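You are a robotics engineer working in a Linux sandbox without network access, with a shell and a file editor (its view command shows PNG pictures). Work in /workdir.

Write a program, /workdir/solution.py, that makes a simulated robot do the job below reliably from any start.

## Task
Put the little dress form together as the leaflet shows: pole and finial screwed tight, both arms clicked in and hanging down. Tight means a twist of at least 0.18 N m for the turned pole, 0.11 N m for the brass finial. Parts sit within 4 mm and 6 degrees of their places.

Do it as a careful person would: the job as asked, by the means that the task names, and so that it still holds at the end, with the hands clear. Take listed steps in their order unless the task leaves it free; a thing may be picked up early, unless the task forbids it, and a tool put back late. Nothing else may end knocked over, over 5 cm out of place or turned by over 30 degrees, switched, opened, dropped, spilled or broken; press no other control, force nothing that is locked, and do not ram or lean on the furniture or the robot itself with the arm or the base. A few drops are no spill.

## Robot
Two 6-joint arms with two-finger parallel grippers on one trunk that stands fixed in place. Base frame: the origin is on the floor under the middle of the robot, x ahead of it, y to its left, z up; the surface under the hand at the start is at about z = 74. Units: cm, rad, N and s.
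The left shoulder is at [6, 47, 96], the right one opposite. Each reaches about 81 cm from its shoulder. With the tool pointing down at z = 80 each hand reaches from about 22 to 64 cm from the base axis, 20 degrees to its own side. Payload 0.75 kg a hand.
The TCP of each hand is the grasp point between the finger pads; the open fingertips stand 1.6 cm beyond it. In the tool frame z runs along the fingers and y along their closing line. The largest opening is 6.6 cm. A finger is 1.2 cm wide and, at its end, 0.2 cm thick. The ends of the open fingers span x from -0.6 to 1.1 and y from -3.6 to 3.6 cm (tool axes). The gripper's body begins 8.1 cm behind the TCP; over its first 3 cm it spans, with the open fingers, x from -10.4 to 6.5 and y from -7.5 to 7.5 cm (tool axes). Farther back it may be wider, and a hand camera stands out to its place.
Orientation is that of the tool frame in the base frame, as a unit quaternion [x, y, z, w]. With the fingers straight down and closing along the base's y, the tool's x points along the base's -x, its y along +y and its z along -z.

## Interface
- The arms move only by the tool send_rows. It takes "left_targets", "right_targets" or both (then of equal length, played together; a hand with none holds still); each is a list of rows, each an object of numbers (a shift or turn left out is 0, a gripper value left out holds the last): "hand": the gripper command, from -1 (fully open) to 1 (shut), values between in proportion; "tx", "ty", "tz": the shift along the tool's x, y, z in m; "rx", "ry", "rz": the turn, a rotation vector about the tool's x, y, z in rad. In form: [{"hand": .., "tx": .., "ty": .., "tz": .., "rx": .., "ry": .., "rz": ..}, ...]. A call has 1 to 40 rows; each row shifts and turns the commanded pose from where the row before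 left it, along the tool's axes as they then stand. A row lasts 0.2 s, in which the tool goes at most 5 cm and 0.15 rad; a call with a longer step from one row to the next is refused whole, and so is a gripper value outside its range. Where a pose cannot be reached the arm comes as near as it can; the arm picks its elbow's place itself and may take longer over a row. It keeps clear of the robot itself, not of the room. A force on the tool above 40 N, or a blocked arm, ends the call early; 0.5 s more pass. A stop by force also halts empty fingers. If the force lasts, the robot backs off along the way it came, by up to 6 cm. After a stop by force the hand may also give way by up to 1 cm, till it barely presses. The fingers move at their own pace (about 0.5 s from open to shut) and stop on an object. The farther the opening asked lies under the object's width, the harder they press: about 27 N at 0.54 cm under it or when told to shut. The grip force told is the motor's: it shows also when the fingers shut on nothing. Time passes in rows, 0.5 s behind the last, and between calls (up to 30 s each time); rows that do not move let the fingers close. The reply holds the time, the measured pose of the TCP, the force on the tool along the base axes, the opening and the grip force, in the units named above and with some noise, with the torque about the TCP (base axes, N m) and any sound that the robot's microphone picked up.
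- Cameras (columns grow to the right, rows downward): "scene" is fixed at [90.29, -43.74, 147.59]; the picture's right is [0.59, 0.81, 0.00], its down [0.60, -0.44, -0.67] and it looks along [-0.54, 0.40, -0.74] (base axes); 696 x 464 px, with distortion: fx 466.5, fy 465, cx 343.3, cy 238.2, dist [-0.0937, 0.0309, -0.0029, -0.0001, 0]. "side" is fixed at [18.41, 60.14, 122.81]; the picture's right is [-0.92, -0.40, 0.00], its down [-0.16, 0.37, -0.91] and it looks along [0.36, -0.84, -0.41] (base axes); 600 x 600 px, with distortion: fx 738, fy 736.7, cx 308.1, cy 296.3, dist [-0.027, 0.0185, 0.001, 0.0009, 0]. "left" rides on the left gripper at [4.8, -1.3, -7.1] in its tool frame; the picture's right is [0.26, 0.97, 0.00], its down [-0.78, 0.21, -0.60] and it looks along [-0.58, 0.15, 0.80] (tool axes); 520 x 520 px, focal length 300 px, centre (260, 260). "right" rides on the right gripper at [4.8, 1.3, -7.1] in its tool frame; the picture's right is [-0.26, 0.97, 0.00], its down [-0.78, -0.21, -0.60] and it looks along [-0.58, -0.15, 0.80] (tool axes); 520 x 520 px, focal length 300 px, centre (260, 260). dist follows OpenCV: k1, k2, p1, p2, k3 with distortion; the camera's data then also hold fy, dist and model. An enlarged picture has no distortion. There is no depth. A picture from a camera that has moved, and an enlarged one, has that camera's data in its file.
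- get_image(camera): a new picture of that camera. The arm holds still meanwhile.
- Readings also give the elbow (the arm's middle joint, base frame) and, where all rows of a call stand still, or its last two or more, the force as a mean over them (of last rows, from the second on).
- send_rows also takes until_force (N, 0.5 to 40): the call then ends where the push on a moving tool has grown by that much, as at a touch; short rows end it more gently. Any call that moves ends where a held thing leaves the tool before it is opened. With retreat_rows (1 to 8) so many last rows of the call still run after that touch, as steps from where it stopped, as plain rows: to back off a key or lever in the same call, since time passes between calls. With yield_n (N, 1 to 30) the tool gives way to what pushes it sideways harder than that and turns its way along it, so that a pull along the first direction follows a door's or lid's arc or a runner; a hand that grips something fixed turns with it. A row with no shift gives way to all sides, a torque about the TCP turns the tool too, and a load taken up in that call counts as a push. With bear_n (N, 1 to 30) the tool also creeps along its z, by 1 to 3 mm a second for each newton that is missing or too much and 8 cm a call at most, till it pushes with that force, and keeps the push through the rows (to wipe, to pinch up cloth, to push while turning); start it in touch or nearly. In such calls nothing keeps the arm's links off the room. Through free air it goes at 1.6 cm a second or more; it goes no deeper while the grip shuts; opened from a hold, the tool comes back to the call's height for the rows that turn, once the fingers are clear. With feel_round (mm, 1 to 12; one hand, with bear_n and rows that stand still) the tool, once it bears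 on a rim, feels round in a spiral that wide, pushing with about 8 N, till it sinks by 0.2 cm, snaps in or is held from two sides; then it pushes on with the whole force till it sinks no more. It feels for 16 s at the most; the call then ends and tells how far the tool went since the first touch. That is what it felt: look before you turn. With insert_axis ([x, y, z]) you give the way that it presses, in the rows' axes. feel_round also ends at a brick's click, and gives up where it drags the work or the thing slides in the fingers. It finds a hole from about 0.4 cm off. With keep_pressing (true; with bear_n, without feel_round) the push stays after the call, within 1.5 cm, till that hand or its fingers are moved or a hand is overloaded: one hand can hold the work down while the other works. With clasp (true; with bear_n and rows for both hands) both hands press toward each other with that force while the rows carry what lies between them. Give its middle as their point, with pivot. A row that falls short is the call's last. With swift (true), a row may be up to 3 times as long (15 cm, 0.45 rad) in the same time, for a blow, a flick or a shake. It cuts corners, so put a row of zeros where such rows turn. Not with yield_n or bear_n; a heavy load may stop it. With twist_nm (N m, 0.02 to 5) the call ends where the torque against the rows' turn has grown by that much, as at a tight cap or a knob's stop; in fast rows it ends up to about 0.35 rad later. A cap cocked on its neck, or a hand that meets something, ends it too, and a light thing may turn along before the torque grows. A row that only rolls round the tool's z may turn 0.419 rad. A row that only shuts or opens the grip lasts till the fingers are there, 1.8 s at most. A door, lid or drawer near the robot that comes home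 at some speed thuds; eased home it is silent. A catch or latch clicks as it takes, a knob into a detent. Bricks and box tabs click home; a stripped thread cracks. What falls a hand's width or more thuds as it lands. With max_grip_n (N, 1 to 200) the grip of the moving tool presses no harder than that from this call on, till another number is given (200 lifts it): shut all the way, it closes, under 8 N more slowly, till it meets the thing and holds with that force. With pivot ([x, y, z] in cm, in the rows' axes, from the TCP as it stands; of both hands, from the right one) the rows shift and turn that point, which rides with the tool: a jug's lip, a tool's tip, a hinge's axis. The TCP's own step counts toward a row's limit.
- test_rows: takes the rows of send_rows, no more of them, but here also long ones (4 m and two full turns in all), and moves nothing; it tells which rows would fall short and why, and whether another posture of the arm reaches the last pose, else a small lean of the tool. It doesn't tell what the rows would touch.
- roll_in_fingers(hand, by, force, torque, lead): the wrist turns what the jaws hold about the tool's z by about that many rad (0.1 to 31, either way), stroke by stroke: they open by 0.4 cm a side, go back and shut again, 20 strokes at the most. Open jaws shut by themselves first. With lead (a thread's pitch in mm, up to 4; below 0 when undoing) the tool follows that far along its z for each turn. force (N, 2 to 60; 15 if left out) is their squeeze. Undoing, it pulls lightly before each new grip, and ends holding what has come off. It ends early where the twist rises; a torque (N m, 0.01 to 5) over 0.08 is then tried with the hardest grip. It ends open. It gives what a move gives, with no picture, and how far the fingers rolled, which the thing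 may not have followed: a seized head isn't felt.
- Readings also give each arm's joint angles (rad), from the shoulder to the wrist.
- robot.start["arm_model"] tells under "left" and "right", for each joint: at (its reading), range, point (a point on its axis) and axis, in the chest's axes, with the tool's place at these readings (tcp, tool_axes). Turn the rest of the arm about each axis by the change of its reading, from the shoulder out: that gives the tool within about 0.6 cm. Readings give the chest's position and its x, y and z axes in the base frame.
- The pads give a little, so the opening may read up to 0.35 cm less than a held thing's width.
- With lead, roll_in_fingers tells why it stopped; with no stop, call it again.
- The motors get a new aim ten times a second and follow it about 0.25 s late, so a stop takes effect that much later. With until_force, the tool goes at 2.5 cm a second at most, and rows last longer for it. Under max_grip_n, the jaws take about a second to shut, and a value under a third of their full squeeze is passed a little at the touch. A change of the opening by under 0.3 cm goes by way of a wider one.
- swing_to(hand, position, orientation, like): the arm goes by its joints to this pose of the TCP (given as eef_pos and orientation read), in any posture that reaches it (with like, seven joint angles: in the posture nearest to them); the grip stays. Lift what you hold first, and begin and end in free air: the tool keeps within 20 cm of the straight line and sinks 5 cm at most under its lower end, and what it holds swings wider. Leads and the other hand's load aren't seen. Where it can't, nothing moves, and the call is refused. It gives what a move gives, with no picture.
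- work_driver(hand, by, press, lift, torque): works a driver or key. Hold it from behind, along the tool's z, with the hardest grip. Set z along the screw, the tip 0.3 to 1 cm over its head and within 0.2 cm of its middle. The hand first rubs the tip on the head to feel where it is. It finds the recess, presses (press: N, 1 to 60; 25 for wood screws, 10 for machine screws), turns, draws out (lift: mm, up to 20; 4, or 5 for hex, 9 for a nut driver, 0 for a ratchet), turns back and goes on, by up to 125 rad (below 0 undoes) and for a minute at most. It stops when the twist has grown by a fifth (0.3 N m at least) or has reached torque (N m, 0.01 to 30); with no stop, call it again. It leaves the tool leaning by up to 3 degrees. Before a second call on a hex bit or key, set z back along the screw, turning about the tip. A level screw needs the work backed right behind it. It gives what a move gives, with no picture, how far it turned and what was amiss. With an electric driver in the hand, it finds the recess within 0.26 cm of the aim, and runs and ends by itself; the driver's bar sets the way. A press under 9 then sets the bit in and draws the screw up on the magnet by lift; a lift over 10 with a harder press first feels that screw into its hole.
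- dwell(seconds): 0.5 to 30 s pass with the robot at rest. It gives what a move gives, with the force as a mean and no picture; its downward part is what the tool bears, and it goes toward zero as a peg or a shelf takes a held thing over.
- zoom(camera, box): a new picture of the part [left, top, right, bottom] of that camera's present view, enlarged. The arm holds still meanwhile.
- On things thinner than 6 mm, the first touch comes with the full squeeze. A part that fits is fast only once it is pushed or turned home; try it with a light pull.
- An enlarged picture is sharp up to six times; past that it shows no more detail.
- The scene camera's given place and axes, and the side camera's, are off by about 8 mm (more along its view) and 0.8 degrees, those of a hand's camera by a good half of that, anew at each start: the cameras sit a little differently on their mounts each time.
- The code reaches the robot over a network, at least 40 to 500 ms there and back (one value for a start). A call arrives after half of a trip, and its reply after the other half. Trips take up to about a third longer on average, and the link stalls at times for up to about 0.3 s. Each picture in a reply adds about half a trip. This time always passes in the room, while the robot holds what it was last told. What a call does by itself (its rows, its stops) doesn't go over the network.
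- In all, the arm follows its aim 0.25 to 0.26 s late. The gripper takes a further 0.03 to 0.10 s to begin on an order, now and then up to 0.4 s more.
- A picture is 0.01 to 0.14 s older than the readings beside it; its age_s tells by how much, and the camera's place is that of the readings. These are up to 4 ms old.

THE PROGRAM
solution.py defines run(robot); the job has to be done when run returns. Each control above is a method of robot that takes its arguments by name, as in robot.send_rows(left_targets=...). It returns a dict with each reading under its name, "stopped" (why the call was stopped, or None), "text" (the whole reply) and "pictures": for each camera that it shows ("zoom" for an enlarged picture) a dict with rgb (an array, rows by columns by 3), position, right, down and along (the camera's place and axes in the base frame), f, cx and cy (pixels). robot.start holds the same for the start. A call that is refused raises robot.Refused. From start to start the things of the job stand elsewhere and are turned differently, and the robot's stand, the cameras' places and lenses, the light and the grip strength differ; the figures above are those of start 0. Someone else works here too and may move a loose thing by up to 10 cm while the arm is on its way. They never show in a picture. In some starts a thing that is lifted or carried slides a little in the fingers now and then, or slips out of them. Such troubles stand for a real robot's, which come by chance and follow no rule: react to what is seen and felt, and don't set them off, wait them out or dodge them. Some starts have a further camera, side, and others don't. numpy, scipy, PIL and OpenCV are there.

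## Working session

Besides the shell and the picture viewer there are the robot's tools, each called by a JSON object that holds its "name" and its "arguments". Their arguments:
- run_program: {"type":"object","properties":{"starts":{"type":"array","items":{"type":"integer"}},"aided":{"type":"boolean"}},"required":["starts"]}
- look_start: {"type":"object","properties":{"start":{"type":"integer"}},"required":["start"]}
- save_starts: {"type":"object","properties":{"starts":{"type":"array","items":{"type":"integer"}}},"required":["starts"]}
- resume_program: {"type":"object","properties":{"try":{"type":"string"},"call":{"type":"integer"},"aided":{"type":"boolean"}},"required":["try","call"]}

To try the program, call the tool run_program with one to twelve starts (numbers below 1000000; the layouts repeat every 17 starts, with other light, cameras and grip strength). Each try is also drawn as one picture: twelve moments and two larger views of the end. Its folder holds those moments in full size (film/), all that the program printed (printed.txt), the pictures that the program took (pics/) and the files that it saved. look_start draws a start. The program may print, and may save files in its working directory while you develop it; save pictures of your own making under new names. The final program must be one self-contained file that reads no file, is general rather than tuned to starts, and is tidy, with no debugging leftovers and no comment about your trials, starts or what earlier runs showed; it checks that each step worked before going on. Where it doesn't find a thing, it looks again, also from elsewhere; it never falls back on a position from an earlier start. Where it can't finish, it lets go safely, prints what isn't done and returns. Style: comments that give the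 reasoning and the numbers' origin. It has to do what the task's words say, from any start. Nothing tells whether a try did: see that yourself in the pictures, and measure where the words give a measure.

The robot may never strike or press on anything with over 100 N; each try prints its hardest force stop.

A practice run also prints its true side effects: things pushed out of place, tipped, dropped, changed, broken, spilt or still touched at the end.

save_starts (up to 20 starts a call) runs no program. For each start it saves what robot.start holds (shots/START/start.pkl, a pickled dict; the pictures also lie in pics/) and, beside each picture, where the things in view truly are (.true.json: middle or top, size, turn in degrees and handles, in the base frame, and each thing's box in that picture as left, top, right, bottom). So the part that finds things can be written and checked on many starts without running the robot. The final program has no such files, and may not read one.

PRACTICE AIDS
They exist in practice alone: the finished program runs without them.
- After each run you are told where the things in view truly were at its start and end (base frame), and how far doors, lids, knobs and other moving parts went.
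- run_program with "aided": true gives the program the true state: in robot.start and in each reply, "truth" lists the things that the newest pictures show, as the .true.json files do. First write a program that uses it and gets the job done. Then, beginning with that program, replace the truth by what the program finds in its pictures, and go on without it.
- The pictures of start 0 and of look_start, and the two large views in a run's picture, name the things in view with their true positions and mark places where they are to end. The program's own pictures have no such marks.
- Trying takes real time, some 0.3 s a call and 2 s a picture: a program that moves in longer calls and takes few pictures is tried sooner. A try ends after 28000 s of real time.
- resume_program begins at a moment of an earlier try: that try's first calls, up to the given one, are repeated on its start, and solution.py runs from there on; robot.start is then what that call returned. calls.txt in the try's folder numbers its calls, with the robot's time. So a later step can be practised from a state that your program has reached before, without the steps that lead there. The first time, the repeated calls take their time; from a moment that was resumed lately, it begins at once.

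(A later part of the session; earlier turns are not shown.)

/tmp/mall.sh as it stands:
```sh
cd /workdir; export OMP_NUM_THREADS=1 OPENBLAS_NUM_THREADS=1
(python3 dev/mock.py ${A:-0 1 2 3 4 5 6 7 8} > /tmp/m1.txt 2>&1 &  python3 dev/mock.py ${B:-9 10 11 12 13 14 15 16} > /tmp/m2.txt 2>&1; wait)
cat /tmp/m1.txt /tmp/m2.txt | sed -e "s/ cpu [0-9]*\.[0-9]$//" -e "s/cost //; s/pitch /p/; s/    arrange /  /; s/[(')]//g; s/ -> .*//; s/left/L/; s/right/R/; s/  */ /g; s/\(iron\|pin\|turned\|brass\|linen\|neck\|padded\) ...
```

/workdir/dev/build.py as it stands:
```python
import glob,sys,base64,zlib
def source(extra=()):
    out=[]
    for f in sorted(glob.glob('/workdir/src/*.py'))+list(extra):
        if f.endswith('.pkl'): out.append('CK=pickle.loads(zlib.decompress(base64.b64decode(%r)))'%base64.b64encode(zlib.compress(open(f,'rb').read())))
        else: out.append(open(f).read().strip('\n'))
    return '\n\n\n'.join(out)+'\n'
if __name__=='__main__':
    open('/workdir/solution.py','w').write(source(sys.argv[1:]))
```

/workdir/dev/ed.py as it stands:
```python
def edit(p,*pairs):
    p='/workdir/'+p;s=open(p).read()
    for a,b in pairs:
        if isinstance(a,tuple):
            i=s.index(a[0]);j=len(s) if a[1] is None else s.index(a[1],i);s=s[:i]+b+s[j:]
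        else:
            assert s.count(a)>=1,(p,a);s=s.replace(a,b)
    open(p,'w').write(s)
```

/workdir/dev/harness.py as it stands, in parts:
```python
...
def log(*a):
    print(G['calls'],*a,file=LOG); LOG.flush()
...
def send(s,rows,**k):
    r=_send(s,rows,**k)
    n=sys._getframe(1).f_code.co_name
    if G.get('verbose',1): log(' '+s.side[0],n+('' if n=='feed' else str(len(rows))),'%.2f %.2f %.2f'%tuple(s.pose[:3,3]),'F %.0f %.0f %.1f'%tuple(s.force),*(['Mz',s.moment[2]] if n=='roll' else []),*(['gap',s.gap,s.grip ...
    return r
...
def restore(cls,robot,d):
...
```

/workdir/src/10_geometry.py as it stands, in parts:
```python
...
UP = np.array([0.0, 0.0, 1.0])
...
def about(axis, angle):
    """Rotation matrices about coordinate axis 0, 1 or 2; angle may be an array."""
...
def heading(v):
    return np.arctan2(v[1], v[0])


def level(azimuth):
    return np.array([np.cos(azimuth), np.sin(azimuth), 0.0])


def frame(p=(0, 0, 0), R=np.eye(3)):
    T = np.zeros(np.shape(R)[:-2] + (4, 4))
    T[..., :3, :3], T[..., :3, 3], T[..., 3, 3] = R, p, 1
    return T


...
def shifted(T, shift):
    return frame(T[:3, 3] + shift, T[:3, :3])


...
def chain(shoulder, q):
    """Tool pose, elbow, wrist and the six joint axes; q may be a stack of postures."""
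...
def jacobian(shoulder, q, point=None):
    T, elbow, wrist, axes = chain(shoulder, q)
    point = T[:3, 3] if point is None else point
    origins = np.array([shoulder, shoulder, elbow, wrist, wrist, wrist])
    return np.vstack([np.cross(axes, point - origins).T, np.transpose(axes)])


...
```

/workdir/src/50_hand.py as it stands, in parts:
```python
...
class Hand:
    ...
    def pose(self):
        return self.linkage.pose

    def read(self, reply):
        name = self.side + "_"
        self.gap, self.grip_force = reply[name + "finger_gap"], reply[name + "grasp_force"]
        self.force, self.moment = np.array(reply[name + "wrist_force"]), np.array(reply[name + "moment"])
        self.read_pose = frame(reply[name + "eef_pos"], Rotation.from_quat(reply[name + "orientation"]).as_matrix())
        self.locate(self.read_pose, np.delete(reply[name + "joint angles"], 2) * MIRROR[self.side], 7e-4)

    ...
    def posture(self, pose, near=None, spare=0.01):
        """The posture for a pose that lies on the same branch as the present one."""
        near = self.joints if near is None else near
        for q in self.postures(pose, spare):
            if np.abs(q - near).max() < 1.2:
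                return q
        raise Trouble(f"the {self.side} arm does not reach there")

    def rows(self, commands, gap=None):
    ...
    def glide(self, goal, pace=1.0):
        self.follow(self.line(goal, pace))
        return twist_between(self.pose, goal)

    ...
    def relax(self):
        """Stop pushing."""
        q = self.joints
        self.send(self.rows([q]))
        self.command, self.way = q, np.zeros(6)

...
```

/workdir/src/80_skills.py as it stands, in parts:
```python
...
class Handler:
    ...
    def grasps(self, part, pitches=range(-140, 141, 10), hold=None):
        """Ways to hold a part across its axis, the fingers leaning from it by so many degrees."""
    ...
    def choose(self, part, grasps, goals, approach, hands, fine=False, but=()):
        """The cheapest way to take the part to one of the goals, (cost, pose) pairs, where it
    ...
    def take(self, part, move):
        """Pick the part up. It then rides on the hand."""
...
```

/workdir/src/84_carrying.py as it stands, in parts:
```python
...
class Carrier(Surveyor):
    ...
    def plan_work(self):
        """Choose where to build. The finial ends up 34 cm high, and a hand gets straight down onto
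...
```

```bash
cd /workdir
cat > dev/e7.py <<'E'
def main(robot):
    job=restore(Job,robot,CK);h=job.left;job.plan_work();foot=job.foot
    def strain():
        T,e,w,_=chain(np.zeros(3),h.joints);return (8.1*np.hypot(*e[:2])+7.7*np.hypot(*w[:2])+9.2*np.hypot(*T[:2,3]))/100
    def tau(): return jacobian(h.shoulder,h.joints).T@np.r_[h.force,h.moment*100]/100
    g=job.grasps(foot,[20]);m=job.choose(foot,g,[(0,foot.pose)],UP*3,[h]);job.take(foot,m)
    R=h.pose[:3,:3];az=heading(h.pose[:3,3]-h.shoulder);log('lean',h.pose[:3,2],az)
    h.glide(shifted(h.pose,UP*3));R=about(2,-.3-az)@R
    try:
      for r in(44,48,51,53,55,57,59,61):
        p=h.shoulder*[1,1,0]+level(-.3)*r+UP*85
        h.glide(frame(p,R),2);z=h.pose[2,3];log('r',r,'z %.2f'%z,'strain %.1f'%strain(),'tau',tau()[1:3])
        for i in range(1,7):
            q=h.posture(frame(p+UP*(z-85+.5*i),R));h.send(h.rows([q+[0,-.01,-.007,0,0,0]])+[{}]);h.command=q+[0,-.01,-.007,0,0,0]
            log('     up %.2f'%(h.pose[2,3]-z),'lag',(h.joints-q)[1:3],'tau',tau()[1:3])
            if (h.joints-q)[1]>.025: break
        h.relax()
    finally: log('done')
E
python3 dev/build.py dev/harness.py runs/032_start11/ck_1.pkl dev/e7.py; grep CHECKPOINT runs/032_start11/log.txt
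```

```text
46 CHECKPOINT 1 46 t 159.8
121 CHECKPOINT 2 121 t 269.8
158 CHECKPOINT 3 158 t 326.3
264 CHECKPOINT 4 264 t 481.4
315 CHECKPOINT 5 315 t 556.4
362 CHECKPOINT 6 362 t 625.2
414 CHECKPOINT 7 414 t 703.0
575 CHECKPOINT 8 575 t 974.6
635 CHECKPOINT 9 635 t 1061.2
734 CHECKPOINT 10 734 t 1226.6
```

{"name": "resume_program", "arguments": {"try": "032_start11", "call": 46, "aided": true}}

```text
start 11: the program ran to its end; ended at 197 s after 22 calls; force stops 0; side effects: df foot is still touched; picture: runs/033_start11/film.png
truly, at the start (base frame, cm): iron foot middle [37.2, 26.3, 76.0], turned 17.0 degrees; pin dish middle [59.3, 25.5, 74.7], turned 116.0 degrees; brass collar middle [31.5, 1.7, 74.7], turned -62.0 degrees; linen torso middle [30.0, -6.8, 84.9], turned -97.0 degrees; neck cap middle [35.2, 13.0, 74.5], turned 106.0 degrees; padded arm middle [50.9, -9.5, 74.9], turned -18.0 degrees; padded arm middle [48.8, 4.5, 74.9], turned 157.0 degrees; turned pole middle [50.2, 12.7, 80.3], turned -113.0 degrees; brass finial middle [60.7, 5.4, 75.8], turned 35.0 degrees; full bobbin middle [50.5, 40.0, 74.6], turned -90.0 degrees; full bobbin middle [50.5, 45.3, 74.6], turned -90.0 degrees; full bobbin middle [50.5, 34.7, 74.6], turned -90.0 degrees; full bobbin middle [50.5, 50.6, 74.6], turned -90.0 degrees; cotton reel middle [56.5, 40.0, 76.2], turned -90.0 degrees; cotton reel middle [56.5, 45.3, 76.2], turned -90.0 degrees; cotton reel middle [56.5, 34.7, 76.2], turned -90.0 degrees
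truly, at the end (base frame, cm): iron foot middle [51.0, 33.2, 82.8], turned 34.0 degrees; pin dish middle [59.3, 25.5, 74.7], turned 116.0 degrees; brass collar middle [31.5, 1.7, 74.7], turned -62.0 degrees; linen torso middle [30.0, -6.8, 84.9], turned -97.0 degrees; neck cap middle [35.2, 13.0, 74.5], turned 106.0 degrees; padded arm middle [50.9, -9.5, 74.9], turned -18.0 degrees; padded arm middle [48.8, 4.5, 74.9], turned 157.0 degrees; turned pole middle [50.2, 12.7, 80.3], turned -113.0 degrees; brass finial middle [60.7, 5.4, 75.8], turned 35.0 degrees; cotton reel middle [56.5, 34.7, 76.2], turned -90.0 degrees; full bobbin middle [50.5, 34.7, 74.6], turned -90.0 degrees; cotton reel middle [56.5, 40.0, 76.2], turned -90.0 degrees; full bobbin middle [50.5, 40.0, 74.6], turned -90.0 degrees; cotton reel middle [56.5, 45.3, 76.2], turned -90.0 degrees; full bobbin middle [50.5, 45.3, 74.6], turned -90.0 degrees; cotton reel middle [56.5, 50.6, 76.2], turned -90.0 degrees
```

```bash
cd /workdir && tail -32 runs/033_start11/log.txt | cut -c1-200
```

```text
57  l follow8 37.38 26.20 79.85 F 1 0 -8.4
58  l follow6 37.77 25.83 81.08 F 1 -1 -8.1
58 lean [-0.322  0.087 -0.943] -0.5876665839781801
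59  l follow8 37.65 25.87 84.06 F 1 -0 -8.4
60  l follow11 48.20 33.78 85.49 F -1 -0 -7.3 q [-0.25  0.66  1.31 -0.1   1.53  2.87]
60 r 44 z 85.49 strain 9.8 tau [3.27  1.799]
61  l main2 48.00 33.98 85.57 F 0 1 -9.8
61      up 0.09 lag [ 0.011 -0.003] tau [4.137 1.842]
62  l main2 47.90 34.02 85.82 F 2 -0 -11.2
62      up 0.33 lag [ 0.015 -0.   ] tau [4.586 1.588]
63  l main2 47.92 33.99 86.24 F 2 -1 -10.6
63      up 0.75 lag [ 0.017 -0.001] tau [4.257 1.381]
64  l main2 47.88 34.01 86.80 F 1 -1 -9.9
64      up 1.31 lag [0.014 0.002] tau [4.095 1.641]
65  l main2 47.89 34.01 87.27 F 1 0 -10.3
65      up 1.78 lag [0.014 0.004] tau [4.277 1.74 ]
66  l main2 47.90 34.00 87.76 F 1 -0 -9.1
66      up 2.27 lag [0.014 0.003] tau [3.743 1.457]
67  l relax1 47.96 33.98 87.64 F 3 -0 -7.3
68  l follow7 51.76 32.89 84.92 F -2 1 -7.4
68 r 48 z 84.92 strain 10.7 tau [3.69  2.035]
68 done
68 Traceback (most recent call last):
  File "solution.py", line 2563, in run
    try: main(robot)
         ~~~~^^^^^^^
  File "solution.py", line 2583, in main
    q=h.posture(frame(p+UP*(z-85+.5*i),R));h.send(h.rows([q+[0,-.01,-.007,0,0,0]])+[{}]);h.command=q+[0,-.01,-.007,0,0,0]
  File "solution.py", line 881, in posture
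    raise Trouble(f"the {self.side} arm does not reach there")
<run_path>.Trouble: the left arm does not reach there
```

```bash
cd /workdir && python3 - <<'E'
exec(open('dev/ed.py').read())
edit('dev/e7.py',("g=job.grasps(foot,[20]);","g=[g for g in job.grasps(foot,[10]) if (foot.pose@g.local)[:3,2]@level(heading(foot.centre-h.shoulder))>.16];"),("9.2*np","10.5*np"),("(44,48,51,53,55,57,59,61)","(48,51,53,55,56.5,58,59.5)"))
E
python3 dev/build.py dev/harness.py runs/032_start11/ck_1.pkl dev/e7.py
```

```text
(no output)
```

{"name": "resume_program", "arguments": {"try": "032_start11", "call": 46, "aided": true}}

```text
start 11: the program ran to its end; ended at 242 s after 69 calls; force stops 0; side effects: df foot is still touched; picture: runs/034_start11/film.png
truly, at the start (base frame, cm): iron foot middle [37.2, 26.3, 76.0], turned 17.0 degrees; pin dish middle [59.3, 25.5, 74.7], turned 116.0 degrees; brass collar middle [31.5, 1.7, 74.7], turned -62.0 degrees; linen torso middle [30.0, -6.8, 84.9], turned -97.0 degrees; neck cap middle [35.2, 13.0, 74.5], turned 106.0 degrees; padded arm middle [50.9, -9.5, 74.9], turned -18.0 degrees; padded arm middle [48.8, 4.5, 74.9], turned 157.0 degrees; turned pole middle [50.2, 12.7, 80.3], turned -113.0 degrees; brass finial middle [60.7, 5.4, 75.8], turned 35.0 degrees; full bobbin middle [50.5, 40.0, 74.6], turned -90.0 degrees; full bobbin middle [50.5, 45.3, 74.6], turned -90.0 degrees; full bobbin middle [50.5, 34.7, 74.6], turned -90.0 degrees; full bobbin middle [50.5, 50.6, 74.6], turned -90.0 degrees; cotton reel middle [56.5, 40.0, 76.2], turned -90.0 degrees; cotton reel middle [56.5, 45.3, 76.2], turned -90.0 degrees; cotton reel middle [56.5, 34.7, 76.2], turned -90.0 degrees
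truly, at the end (base frame, cm): iron foot middle [62.7, 29.9, 84.8], turned 33.0 degrees; pin dish middle [59.3, 25.5, 74.7], turned 116.0 degrees; brass collar middle [31.5, 1.7, 74.7], turned -62.0 degrees; linen torso middle [30.0, -6.8, 84.9], turned -97.0 degrees; neck cap middle [35.2, 13.0, 74.5], turned 106.0 degrees; padded arm middle [50.9, -9.5, 74.9], turned -18.0 degrees; padded arm middle [48.8, 4.5, 74.9], turned 157.0 degrees; turned pole middle [50.2, 12.7, 80.3], turned -113.0 degrees; brass finial middle [60.7, 5.4, 75.8], turned 35.0 degrees; cotton reel middle [56.5, 34.7, 76.2], turned -90.0 degrees; cotton reel middle [56.5, 40.0, 76.2], turned -90.0 degrees; tin lid middle [73.0, 36.7, 74.6], turned -90.0 degrees; full bobbin middle [50.5, 34.7, 74.6], turned -90.0 degrees; cotton reel middle [56.5, 45.3, 76.2], turned -90.0 degrees; peg rail middle [64.5, 45.5, 77.4], turned -90.0 degrees; full bobbin middle [50.5, 40.0, 74.6], turned -90.0 degrees
```

```bash
cd /workdir && grep -v " l main2\| l relax\| l follow" runs/034_start11/log.txt | tail -58 | cut -c1-160
```

```text
46 >> plan_work ('left', array([35., 14., 74.]), ['neck cap']) cpu 0.0
46 >> take iron foot left cost 0.2 pitch 10 -> [38. 26. 74.]
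48 v048_left f653 foot 0.97/2/1.0 d[-0.01  0.    0.11]
50  l grip1 36.70 26.54 82.74 F 2 -2 -1.6 gap 2.8 0.0
52 v052_left f549 foot 0.95/1/0.9
56  l grip1 37.48 26.16 78.02 F 1 -1 -0.7 gap 0.5 32.9
58 lean [ 0.151 -0.087 -0.985] -0.5841165541643403
60 r 48 z 85.28 strain 10.0 tau [3.652 2.079]
61      up -0.01 lag [ 0.011 -0.001] tau [4.835 2.698]
62      up 0.33 lag [ 0.014 -0.001] tau [5.025 2.897]
63      up 0.83 lag [ 0.014 -0.   ] tau [4.424 2.3  ]
64      up 1.34 lag [ 0.014 -0.001] tau [5.263 2.592]
65      up 1.88 lag [ 0.014 -0.003] tau [5.356 2.96 ]
66      up 2.35 lag [0.013 0.001] tau [4.637 2.425]
68 r 51 z 85.03 strain 10.7 tau [3.87  2.093]
69      up 0.02 lag [ 0.011 -0.003] tau [4.799 2.465]
70      up 0.20 lag [0.015 0.002] tau [4.804 1.967]
71      up 0.54 lag [0.017 0.003] tau [5.358 2.725]
72      up 1.07 lag [ 0.019 -0.001] tau [5.34  2.784]
73      up 1.61 lag [ 0.018 -0.001] tau [4.864 2.275]
74      up 2.14 lag [0.016 0.002] tau [5.073 2.376]
76 r 53 z 84.86 strain 11.2 tau [3.638 2.758]
77      up 0.08 lag [ 0.01  -0.004] tau [4.683 1.852]
78      up 0.22 lag [0.014 0.002] tau [4.92  1.944]
79      up 0.62 lag [0.014 0.005] tau [5.286 2.886]
80      up 1.15 lag [0.015 0.002] tau [5.405 2.66 ]
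81      up 1.62 lag [0.012 0.008] tau [5.372 2.879]
82      up 2.13 lag [0.013 0.006] tau [5.338 2.732]
84 r 55 z 85.21 strain 11.6 tau [3.991 3.147]
85      up 0.10 lag [0.006 0.003] tau [4.859 3.277]
86      up 0.21 lag [0.012 0.004] tau [5.25  3.097]
87      up 0.31 lag [0.017 0.009] tau [5.31  2.187]
88      up 0.80 lag [0.017 0.009] tau [5.234 2.278]
89      up 1.39 lag [0.013 0.014] tau [5.588 2.477]
90      up 1.86 lag [0.015 0.011] tau [5.585 2.72 ]
92 r 56.5 z 84.81 strain 12.0 tau [4.273 3.744]
93      up 0.15 lag [0.006 0.001] tau [5.546 3.607]
94      up 0.32 lag [0.012 0.   ] tau [4.945 2.978]
95      up 0.60 lag [ 0.017 -0.001] tau [5.327 2.877]
96      up 0.87 lag [0.018 0.003] tau [5.549 2.499]
97      up 1.34 lag [0.019 0.004] tau [5.618 2.64 ]
98      up 1.83 lag [0.02  0.002] tau [5.441 2.646]
100 r 58 z 84.93 strain 12.4 tau [2.76  0.578]
101      up 0.05 lag [ 0.01  -0.004] tau [5.796 3.434]
102      up 0.07 lag [0.015 0.001] tau [4.937 2.137]
103      up 0.36 lag [ 0.019 -0.   ] tau [5.422 2.566]
104      up 0.84 lag [0.02  0.001] tau [6.179 3.022]
105      up 1.33 lag [0.018 0.004] tau [5.869 2.745]
106      up 1.89 lag [0.017 0.004] tau [5.672 2.614]
108 r 59.5 z 85.31 strain 12.7 tau [4.23  2.786]
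109      up 0.26 lag [0.004 0.001] tau [5.06 3.64]
110      up 0.52 lag [0.008 0.   ] tau [5.726 3.74 ]
111      up 0.76 lag [ 0.013 -0.   ] tau [5.888 3.393]
112      up 0.99 lag [0.016 0.002] tau [5.696 2.669]
113      up 1.11 lag [0.02  0.007] tau [6.214 3.039]
114      up 1.38 lag [0.022 0.011] tau [5.502 2.66 ]
115 done
```

```bash
cd /workdir; wc -l src/*.py dev/*.py
```

```text
    10 src/00_head.py
   133 src/10_geometry.py
   148 src/20_solids.py
    36 src/25_shapes.py
   198 src/30_picture.py
   100 src/35_search.py
   118 src/40_belief.py
   279 src/50_hand.py
   278 src/60_room.py
   199 src/70_sight.py
   229 src/80_skills.py
    99 src/82_survey.py
   148 src/84_carrying.py
    98 src/85_fitting.py
    92 src/87_screwing.py
   104 src/89_hanging.py
   128 src/95_job.py
    54 dev/ba.py
    56 dev/ba2.py
    18 dev/base0.py
     9 dev/build.py
    19 dev/e1.py
    18 dev/e2.py
    39 dev/e3.py
    28 dev/e4.py
    40 dev/e5.py
    26 dev/e6.py
    18 dev/e7.py
     8 dev/ed.py
    20 dev/h2.py
   133 dev/harness.py
    57 dev/kin.py
    13 dev/lib.py
   100 dev/mock.py
    13 dev/off.py
    68 dev/rig.py
     8 dev/shapes0.py
    11 dev/sheet.py
    22 dev/t_arm.py
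    29 dev/t_ba.py
    15 dev/t_cal.py
    38 dev/t_col.py
    35 dev/t_ekf.py
    34 dev/t_err.py
     8 dev/t_fk.py
    35 dev/t_fric.py
    17 dev/t_grip.py
    15 dev/t_prof.py
    22 dev/t_search.py
    33 dev/t_survey.py
    22 dev/t_torso.py
   134 dev/vis0.py
  3612 total
```

```bash
cd /workdir; cat src/00_head.py src/10_geometry.py src/50_hand.py
```

```text
"""Put the little dress form together, in the leaflet's order."""
import heapq
import itertools
import re
from collections import namedtuple

import cv2
import numpy as np
from scipy.spatial import ConvexHull
from scipy.spatial.transform import Rotation
# ---------------------------------------------------------------------------------------------
# Geometry and kinematics. Poses are 4x4 matrices, lengths cm, angles rad.
# ---------------------------------------------------------------------------------------------
UP = np.array([0.0, 0.0, 1.0])
DEG = np.pi / 180
TABLE_Z = 74.0


def unit(v):
    v = np.asarray(v, float)
    return v / (np.linalg.norm(v, axis=-1, keepdims=True) + 1e-12)


def about(axis, angle):
    """Rotation matrices about coordinate axis 0, 1 or 2; angle may be an array."""
    angle = np.asarray(angle, float)
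    i, j = (axis + 1) % 3, (axis + 2) % 3
    R = np.zeros(angle.shape + (3, 3))
    R[..., axis, axis] = 1
    R[..., i, i] = R[..., j, j] = np.cos(angle)
    R[..., j, i] = np.sin(angle)
    R[..., i, j] = -np.sin(angle)
    return R


def turn(vector):
    return cv2.Rodrigues(np.asarray(vector, float))[0]


def turn_of(R):
    return Rotation.from_matrix(R).as_rotvec()


def turn_between(a, b):
    """The smallest rotation that takes direction a to direction b."""
    axis = np.cross(a, b)
    return turn(unit(axis) * np.arctan2(np.linalg.norm(axis), np.dot(a, b)))


def angle_between(a, b):
    return np.arctan2(np.linalg.norm(np.cross(a, b)), np.dot(a, b))


def heading(v):
    return np.arctan2(v[1], v[0])


def level(azimuth):
    return np.array([np.cos(azimuth), np.sin(azimuth), 0.0])


def frame(p=(0, 0, 0), R=np.eye(3)):
    T = np.zeros(np.shape(R)[:-2] + (4, 4))
    T[..., :3, :3], T[..., :3, 3], T[..., 3, 3] = R, p, 1
    return T


def inverse(T):
    return frame(-T[:3, 3] @ T[:3, :3], T[:3, :3].T)


def carry(T, points):
    """Points given in frame T, expressed in T's parent frame."""
    return np.asarray(points, float) @ T[:3, :3].T + T[:3, 3]


def shifted(T, shift):
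    return frame(T[:3, 3] + shift, T[:3, :3])


def nudged(T, twist):
    """T shifted by twist[:3] and turned about its own origin by twist[3:], in parent axes."""
    return frame(T[:3, 3] + twist[:3], turn(twist[3:]) @ T[:3, :3])


def twist_between(A, B):
    return np.r_[B[:3, 3] - A[:3, 3], turn_of(B[:3, :3] @ A[:3, :3].T)]


def screws(axes, origin, point):
    """Twists (as columns) at `point` for unit shifts along, then turns about, three axes."""
    return np.block([[axes, np.cross(axes.T, point - origin).T], [np.zeros((3, 3)), axes]])


# Link lengths as robot.start["arm_model"] gives them. The upper arm is cranked (30 by 6 cm).
UPPER_ARM, CRANK, FOREARM, HAND = 30.587, 0.1959, 30.004, 19.975
TOOL_AXES = np.array([[0, 0, 1.0], [0, 1, 0], [-1, 0, 0]])
SHOULDER = {"left": np.array([6, 47, 96.0]), "right": np.array([6, -47, 96.0])}
MIRROR = {"left": np.array([-1, 1, 1, -1, 1, -1.0]), "right": np.ones(6)}
JOINT_LOW = np.array([-3.054, -1.815, 0.035, -3.054, -1.832, -3.054])
JOINT_HIGH = np.array([3.054, 1.221, 3.106, 3.054, 2.199, 3.054])


def chain(shoulder, q):
    """Tool pose, elbow, wrist and the six joint axes; q may be a stack of postures."""
    q = np.moveaxis(np.asarray(q, float), -1, 0)
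    waist = about(2, q[0])
    elbow = shoulder + (waist @ about(1, q[1] + CRANK))[..., 2] * UPPER_ARM
    forearm = waist @ about(1, q[1] + q[2] - np.pi / 2)
    wrist = elbow + forearm[..., 0] * FOREARM
    rolled = forearm @ about(0, q[3])
    R = rolled @ about(1, q[4]) @ about(0, q[5]) @ TOOL_AXES
    axes = [waist[..., 2], waist[..., 1], waist[..., 1], forearm[..., 0], rolled[..., 1], R[..., 2]]
    return frame(wrist + R[..., 2] * HAND, R), elbow, wrist, axes


def jacobian(shoulder, q, point=None):
    T, elbow, wrist, axes = chain(shoulder, q)
    point = T[:3, 3] if point is None else point
    origins = np.array([shoulder, shoulder, elbow, wrist, wrist, wrist])
    return np.vstack([np.cross(axes, point - origins).T, np.transpose(axes)])


def solve_arm(shoulder, T):
    """Both elbow-up postures (wrist bent down, wrist bent up) for a tool pose, or none."""
    R = T[:3, :3]
    w = T[:3, 3] - R[:, 2] * HAND - shoulder
    d = np.linalg.norm(w)
    if not 5 < d < UPPER_ARM + FOREARM:
        return []
    q0 = heading(w)
    q1 = (np.arctan2(np.hypot(w[0], w[1]), w[2]) - CRANK
          - np.arccos((UPPER_ARM ** 2 + d * d - FOREARM ** 2) / (2 * UPPER_ARM * d)))
    q2 = np.pi + CRANK - np.arccos((UPPER_ARM ** 2 + FOREARM ** 2 - d * d) / (2 * UPPER_ARM * FOREARM))
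    M = (about(2, q0) @ about(1, q1 + q2 - np.pi / 2)).T @ R @ TOOL_AXES.T
    bend = np.arccos(np.clip(M[0, 0], -1, 1))
    return [np.array([q0, q1, q2, np.arctan2(s * M[1, 0], -s * M[2, 0]), s * bend,
                      np.arctan2(s * M[0, 1], s * M[0, 2])]) for s in (1, -1)]


def tool_axes(azimuth, pitch=0.0, roll=0.0):
    """Fingers leaning from straight down toward `azimuth`; at roll 0 the camera trails below."""
    return about(2, azimuth) @ about(1, np.pi / 2 - pitch) @ about(0, roll) @ TOOL_AXES
# ---------------------------------------------------------------------------------------------
# One arm with its gripper: readings, rows, and moves that make up for the joints' friction
# ---------------------------------------------------------------------------------------------
OPEN = 6.6
TIP = 1.6  # the fingertips stand this far beyond the TCP


class Trouble(Exception):
    """A step did not work out as planned."""


class Link:
    """The robot's controls. Notes what the microphone picks up, and makes a refusal a Trouble."""

    def __init__(self, robot):
        self.robot, self.start, self.sounds = robot, robot.start, []

    def __getattr__(self, control):
        def call(**arguments):
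            try:
                reply = getattr(self.robot, control)(**arguments)
            except self.robot.Refused as refusal:
                raise Trouble(f"{control} was refused: {refusal}")
            self.sounds += re.findall("snap|click|pop|crack", str(reply.get("heard")))
            return reply
        return call


def finger(side):
    """A finger at no opening. Rows: z, half width, and the inner and outer face's y."""
    sections = [(TIP, 0.65, 0, 0.2), (-1, 1.5, 0.15, 1.25), (-4.5, 2.7, 0.45, 2.4), (-6, 3.3, 0.55, 2.7),
                (-8.7, 2.4, 0.65, 2.7)]
    return Block([(x, side * y, z) for z, half, *faces in sections for x in (-half, half) for y in faces])


FINGERS = {side: finger(side) for side in (1, -1)}
# The jaws' rail, the motor housing, the camera, and the bracket on the side opposite the camera.
PALM = [box((-3.4, 3.4), (-7.5, 7.5), (-12, -8.1)), box((-3.2, 3.2), (-3.2, 3.2), (-23, -12)),
        box((3, 6.9), (-3.2, 3.2), (-11.5, -7.1)), box((-12, -3), (-2.7, 2.7), (-16.5, -10.5))]


def roomy(q):
    """How far the arm is from meeting itself: the wrist its own column or upper arm, and the
    bracket on the gripper the forearm."""
    tool, elbow, wrist, _ = chain(np.zeros(3), q)
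    forearm = np.einsum("...i,...ij->...j", unit(elbow - wrist), tool[..., :3, :3])
    corners = np.array([[-12, y, HAND - 16.5] for y in (-2.7, 0, 2.7)])
    along = np.maximum(forearm @ corners.T, 0)
    bracket = np.sqrt((corners ** 2).sum(1) - along ** 2).min(-1) - 2.5
    column = np.maximum(np.linalg.norm(wrist[..., :2], axis=-1) - 12, wrist[..., 2] - 20)
    return np.minimum(bracket, np.minimum(column, np.linalg.norm(wrist, axis=-1) - 16))


class Camera(Body):
    def __init__(self, belief, parent, local, sd, name, robot):
        super().__init__(belief, parent, local, sd)
        self.name, self.lens = name, View(robot.start["pictures"][name])

    def preview(self, pose=None):
        """A view that serves to tell where things would show."""
        self.lens.pose = self.pose if pose is None else pose
        return self.lens


class Hand:
    """Friction leaves each joint free play: it stands still while its command is within BAND
    (measured by reversing each joint) and trails by half of that while it moves. So commands lead
    by that half. A steady sag does not matter: `command` is reckoned anew from each joint that moved."""
    BAND = np.array([9, 17, 13, 3, 4, 8]) * 1e-3
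    STIFFNESS = np.array([43, 265, 227, 78, 37, 10.4]) * 100  # N cm per rad, from force against lag
    GRAIN = 6e-4  # a change of a joint below this is not worth asking for
    REVERSAL = np.array([1.2, 2, 2, 4, 3, 4]) * 1e-3  # and below this not worth crossing the band for
    STRAIGHT = 0.22  # a wrist bent by less is too near its singular posture

    def __init__(self, robot, belief, side):
        self.robot, self.side, self.shoulder = robot, side, SHOULDER[side]
        self.linkage = Linkage(belief, side)
        self.read(robot.start)
        self.command, self.way = self.joints, np.zeros(6)
        self.shut, self.held, self.way_out = False, None, None
        self.mount = inverse(self.read_pose) @ camera_pose(robot.start["pictures"][side])
        self.camera = Camera(belief, self.linkage, self.mount, [0.35] * 3 + [0.007] * 3, side, robot)

    @property
    def joints(self):
        return self.linkage.joints

    @property
    def pose(self):
        return self.linkage.pose

    def read(self, reply):
        name = self.side + "_"
        self.gap, self.grip_force = reply[name + "finger_gap"], reply[name + "grasp_force"]
        self.force, self.moment = np.array(reply[name + "wrist_force"]), np.array(reply[name + "moment"])
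        self.read_pose = frame(reply[name + "eef_pos"], Rotation.from_quat(reply[name + "orientation"]).as_matrix())
        self.locate(self.read_pose, np.delete(reply[name + "joint angles"], 2) * MIRROR[self.side], 7e-4)

    def locate(self, pose, q, q_sd):
        """Joint angles from the tool's pose, which is read more finely than they are."""
        sd = np.repeat([0.015, 7e-4], 3)
        J = jacobian(self.shoulder, q) / sd[:, None]
        error = twist_between(chain(self.shoulder, q)[0], pose) / sd
        self.linkage.moved_to(q + np.linalg.solve(J.T @ J + np.eye(6) / q_sd ** 2, J.T @ error))

    def solids(self, pose=None, gap=None):
        """The gripper as (pose, solids) pairs."""
        pose, gap = self.pose if pose is None else pose, self.gap if gap is None else gap
        return [(pose, PALM)] + [(pose @ frame((0, side * gap / 2, 0)), [f]) for side, f in FINGERS.items()]

    def postures(self, pose, spare=0.06):
        """Joint readings that bring the tool to pose, clear of the limits, the nearest first."""
        fit = [q for q in self.linkage.postures(pose)
               if (q > JOINT_LOW + spare).all() and (q < JOINT_HIGH - spare).all()
               and q[2] > 0.3 + 2 * spare and abs(q[4]) > self.STRAIGHT / 2 + 2 * spare and roomy(q) > 15 * spare]
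        return sorted(fit, key=lambda q: np.abs(q - self.joints).sum())

    def posture(self, pose, near=None, spare=0.01):
        """The posture for a pose that lies on the same branch as the present one."""
        near = self.joints if near is None else near
        for q in self.postures(pose, spare):
            if np.abs(q - near).max() < 1.2:
                return q
        raise Trouble(f"the {self.side} arm does not reach there")

    def rows(self, commands, gap=None):
        poses = chain(self.shoulder, np.array([self.command, *commands]))[0]
        rows = []
        for before, after in zip(poses, poses[1:]):
            step = inverse(before) @ after
            rows.append(dict(zip(("tx", "ty", "tz", "rx", "ry", "rz"),
                                 map(float, np.r_[step[:3, 3] / 100, turn_of(step[:3, :3])]))))
        if gap is not None:
            rows[0]["hand"] = 1 - 2 * gap / OPEN
        return rows

    def send(self, rows, **options):
        for first in range(0, len(rows), 40):
            reply = self.robot.send_rows(**{self.side + "_targets": rows[first:first + 40]}, **options)
            self.read(reply)
            if reply["stopped"]:
                break
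        return reply

    def follow(self, path, rest=2, gap=None):
        """Run through the postures of path, a row each, then put the commands back into the
        middle of the bands so that the joints stop creeping. Returns what is left to go."""
        start = q = self.joints
        commands, way = [], np.zeros(6)
        for goal in path:
            moving = np.abs(goal - q) > self.GRAIN
            way = np.where(moving, np.sign(goal - q), way)
            q = np.where(moving, goal, q)
            if not commands:
                commands.append(start + way * self.BAND / 2)
            commands.append(q + way * self.BAND / 2)
        reply = self.send(self.rows(commands + commands[-1:] * rest + [q], gap))
        left = q - self.joints
        stuck = np.abs(self.joints - start) < self.GRAIN
        self.command, self.way = np.where(stuck, q, self.joints), np.zeros(6)
        if reply["stopped"]:
            self.command = self.joints
            raise Trouble(f"the {self.side} arm was stopped: {reply['stopped']}")
        return left

    def travel(self, waypoints, speed=3.5, gap=None):
        """Go through postures on straight lines of the joints, easing off at each corner."""
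        path, q = [], self.joints
        for goal in waypoints:
            if q[4] * goal[4] < 0:
                # Rows cannot tell the robot which way to pass a straight wrist; a swing can.
                edge = np.sign(q[4]) * self.STRAIGHT
                before, after = (q + (goal - q) * np.clip((q[4] - e) / (q[4] - goal[4]), 0, 1) for e in (edge, -edge))
                self.follow(path + self.eased(q, before, speed), 1, gap)
                self.swing(after)
                path, q = [], self.joints
            path += self.eased(q, goal, speed)
            q = goal
        self.follow(path, 3, gap)

    def eased(self, q, goal, speed):
        """Rows may be 5 cm and 0.15 rad long; the eased line is pi/2 faster in its middle."""
        poses = chain(self.shoulder, np.linspace(q, goal, 30))[0]
        length = max(np.linalg.norm(np.diff(poses[:, :3, 3], axis=0), axis=1).max() * 29 / speed,
                     np.linalg.norm(np.diff(poses[:, :3, :3], axis=0), axis=(1, 2)).max() * 29 / 0.18,
                     np.abs(goal - q).max() / 0.16)
        count = int(length * np.pi / 2) + 1
        return [q + (goal - q) * (1 - np.cos(np.pi * i / count)) / 2 for i in range(1, count + 1)]

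    def swing(self, q):
        pose = chain(self.shoulder, q)[0]
        self.read(self.robot.swing_to(hand=self.side, position=pose[:3, 3].tolist(),
                                      orientation=Rotation.from_matrix(pose[:3, :3]).as_quat().tolist(),
                                      like=np.insert(q * MIRROR[self.side], 2, 0).tolist()))
        self.command, self.way = self.joints, np.zeros(6)

    def line(self, goal, pace):
        """Postures along the straight line of the tool to goal, pace cm apart."""
        start, path = self.pose, [self.joints]
        twist = twist_between(start, goal)
        count = int(max(np.linalg.norm(twist[:3]) / pace, np.linalg.norm(twist[3:]) / 0.08)) + 1
        for i in range(1, count + 1):
            path.append(self.posture(nudged(start, twist * i / count), path[-1]))
        return path[1:]

    def glide(self, goal, pace=1.0):
        self.follow(self.line(goal, pace))
        return twist_between(self.pose, goal)

    def settle(self, goal, within=0.07, tries=4, lever=0.0):
        """Bring the tool to goal in free air, judged at `lever` cm beyond the TCP. The robot's
        aims scatter by about 0.5 mm, so this is partly a matter of trying again."""
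        point = np.array([0, 0, lever])
        for attempt in range(tries + 1):
            off = max(np.linalg.norm(carry(goal, point) - carry(self.pose, point)),
                      5 * np.linalg.norm(twist_between(self.pose, goal)[3:]))
            if off < within or attempt == tries:
                return off
            self.glide(goal)

    def feed(self, goal, axis=None, gain=0.5):
        """One row to goal, and the joints stay at the edges of their bands: the steadiest way to
        make a short move. Only a share of the last error is made up, since about half of it is
        scatter; none along `axis`, where it may come from a touch. Returns what is left to go."""
        expected = self.command - self.way * self.BAND / 2
        error = self.joints - expected
        if axis is not None:
            J = jacobian(self.shoulder, self.joints)
            error -= np.linalg.solve(J, np.r_[axis, 0, 0, 0]) * (axis @ J[:3] @ error)
        error *= np.where(self.way == 0, np.sign(gain), gain)
        step = self.posture(goal) - expected - error
        way = np.where(np.abs(step) > self.REVERSAL, np.sign(step), self.way)
        moves = step * way > 0
        self.command = self.command + moves * error
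        command = self.command + moves * step + (way - self.way) * self.BAND / 2
        if self.send(self.rows([command]) + [{}])["stopped"]:
            self.command, self.way = self.joints, np.zeros(6)
            raise Trouble(f"the {self.side} arm met something hard")
        self.command, self.way = command, way
        return twist_between(self.pose, goal)[:3]

    def push(self, goal, force, step=0.3, gain=0.0):
        """Go on to goal in steps; True if the push grows by `force` first. While all joints keep
        going one way their friction is steady, and the force reads to about 1 N."""
        axis = unit(goal[:3, 3] - self.pose[:3, 3])
        ahead = (goal[:3, 3] - self.linkage.tool(self.command - self.way * self.BAND / 2)[:3, 3]) @ axis
        left, free = (goal[:3, 3] - self.pose[:3, 3]) @ axis, self.force @ axis
        while left > step / 2:
            ahead -= step
            lag = self.feed(shifted(goal, -axis * ahead), axis, gain) @ axis
            before, left = left, ahead + lag
            if free - self.force @ axis > force or lag > 1 + force / 5:
                return True
            if before - left > step / 2:
                free = (free + self.force @ axis) / 2
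        return False

    def roll(self, angle, **options):
        """Turn the last joint alone; rows that do only that may be 0.419 rad long."""
        count = int(abs(angle) / 0.41) + 1
        stopped = self.send([{"rz": float(angle / count)}] * count, **options)["stopped"]
        self.command = self.command + [0, 0, 0, 0, 0, angle]
        if stopped:
            self.command, self.way = self.joints, np.zeros(6)
        return stopped

    def lean(self, force, point):
        """The change of the command that makes the arm press with this force at the point."""
        return jacobian(self.shoulder, self.joints, point)[:3].T @ force / self.STIFFNESS

    def relax(self):
        """Stop pushing."""
        q = self.joints
        self.send(self.rows([q]))
        self.command, self.way = q, np.zeros(6)

    def grip(self, gap, force=200):
        self.shut = gap == 0
        self.send([{"hand": float(1 - 2 * min(gap, OPEN) / OPEN)}], max_grip_n=force)
```

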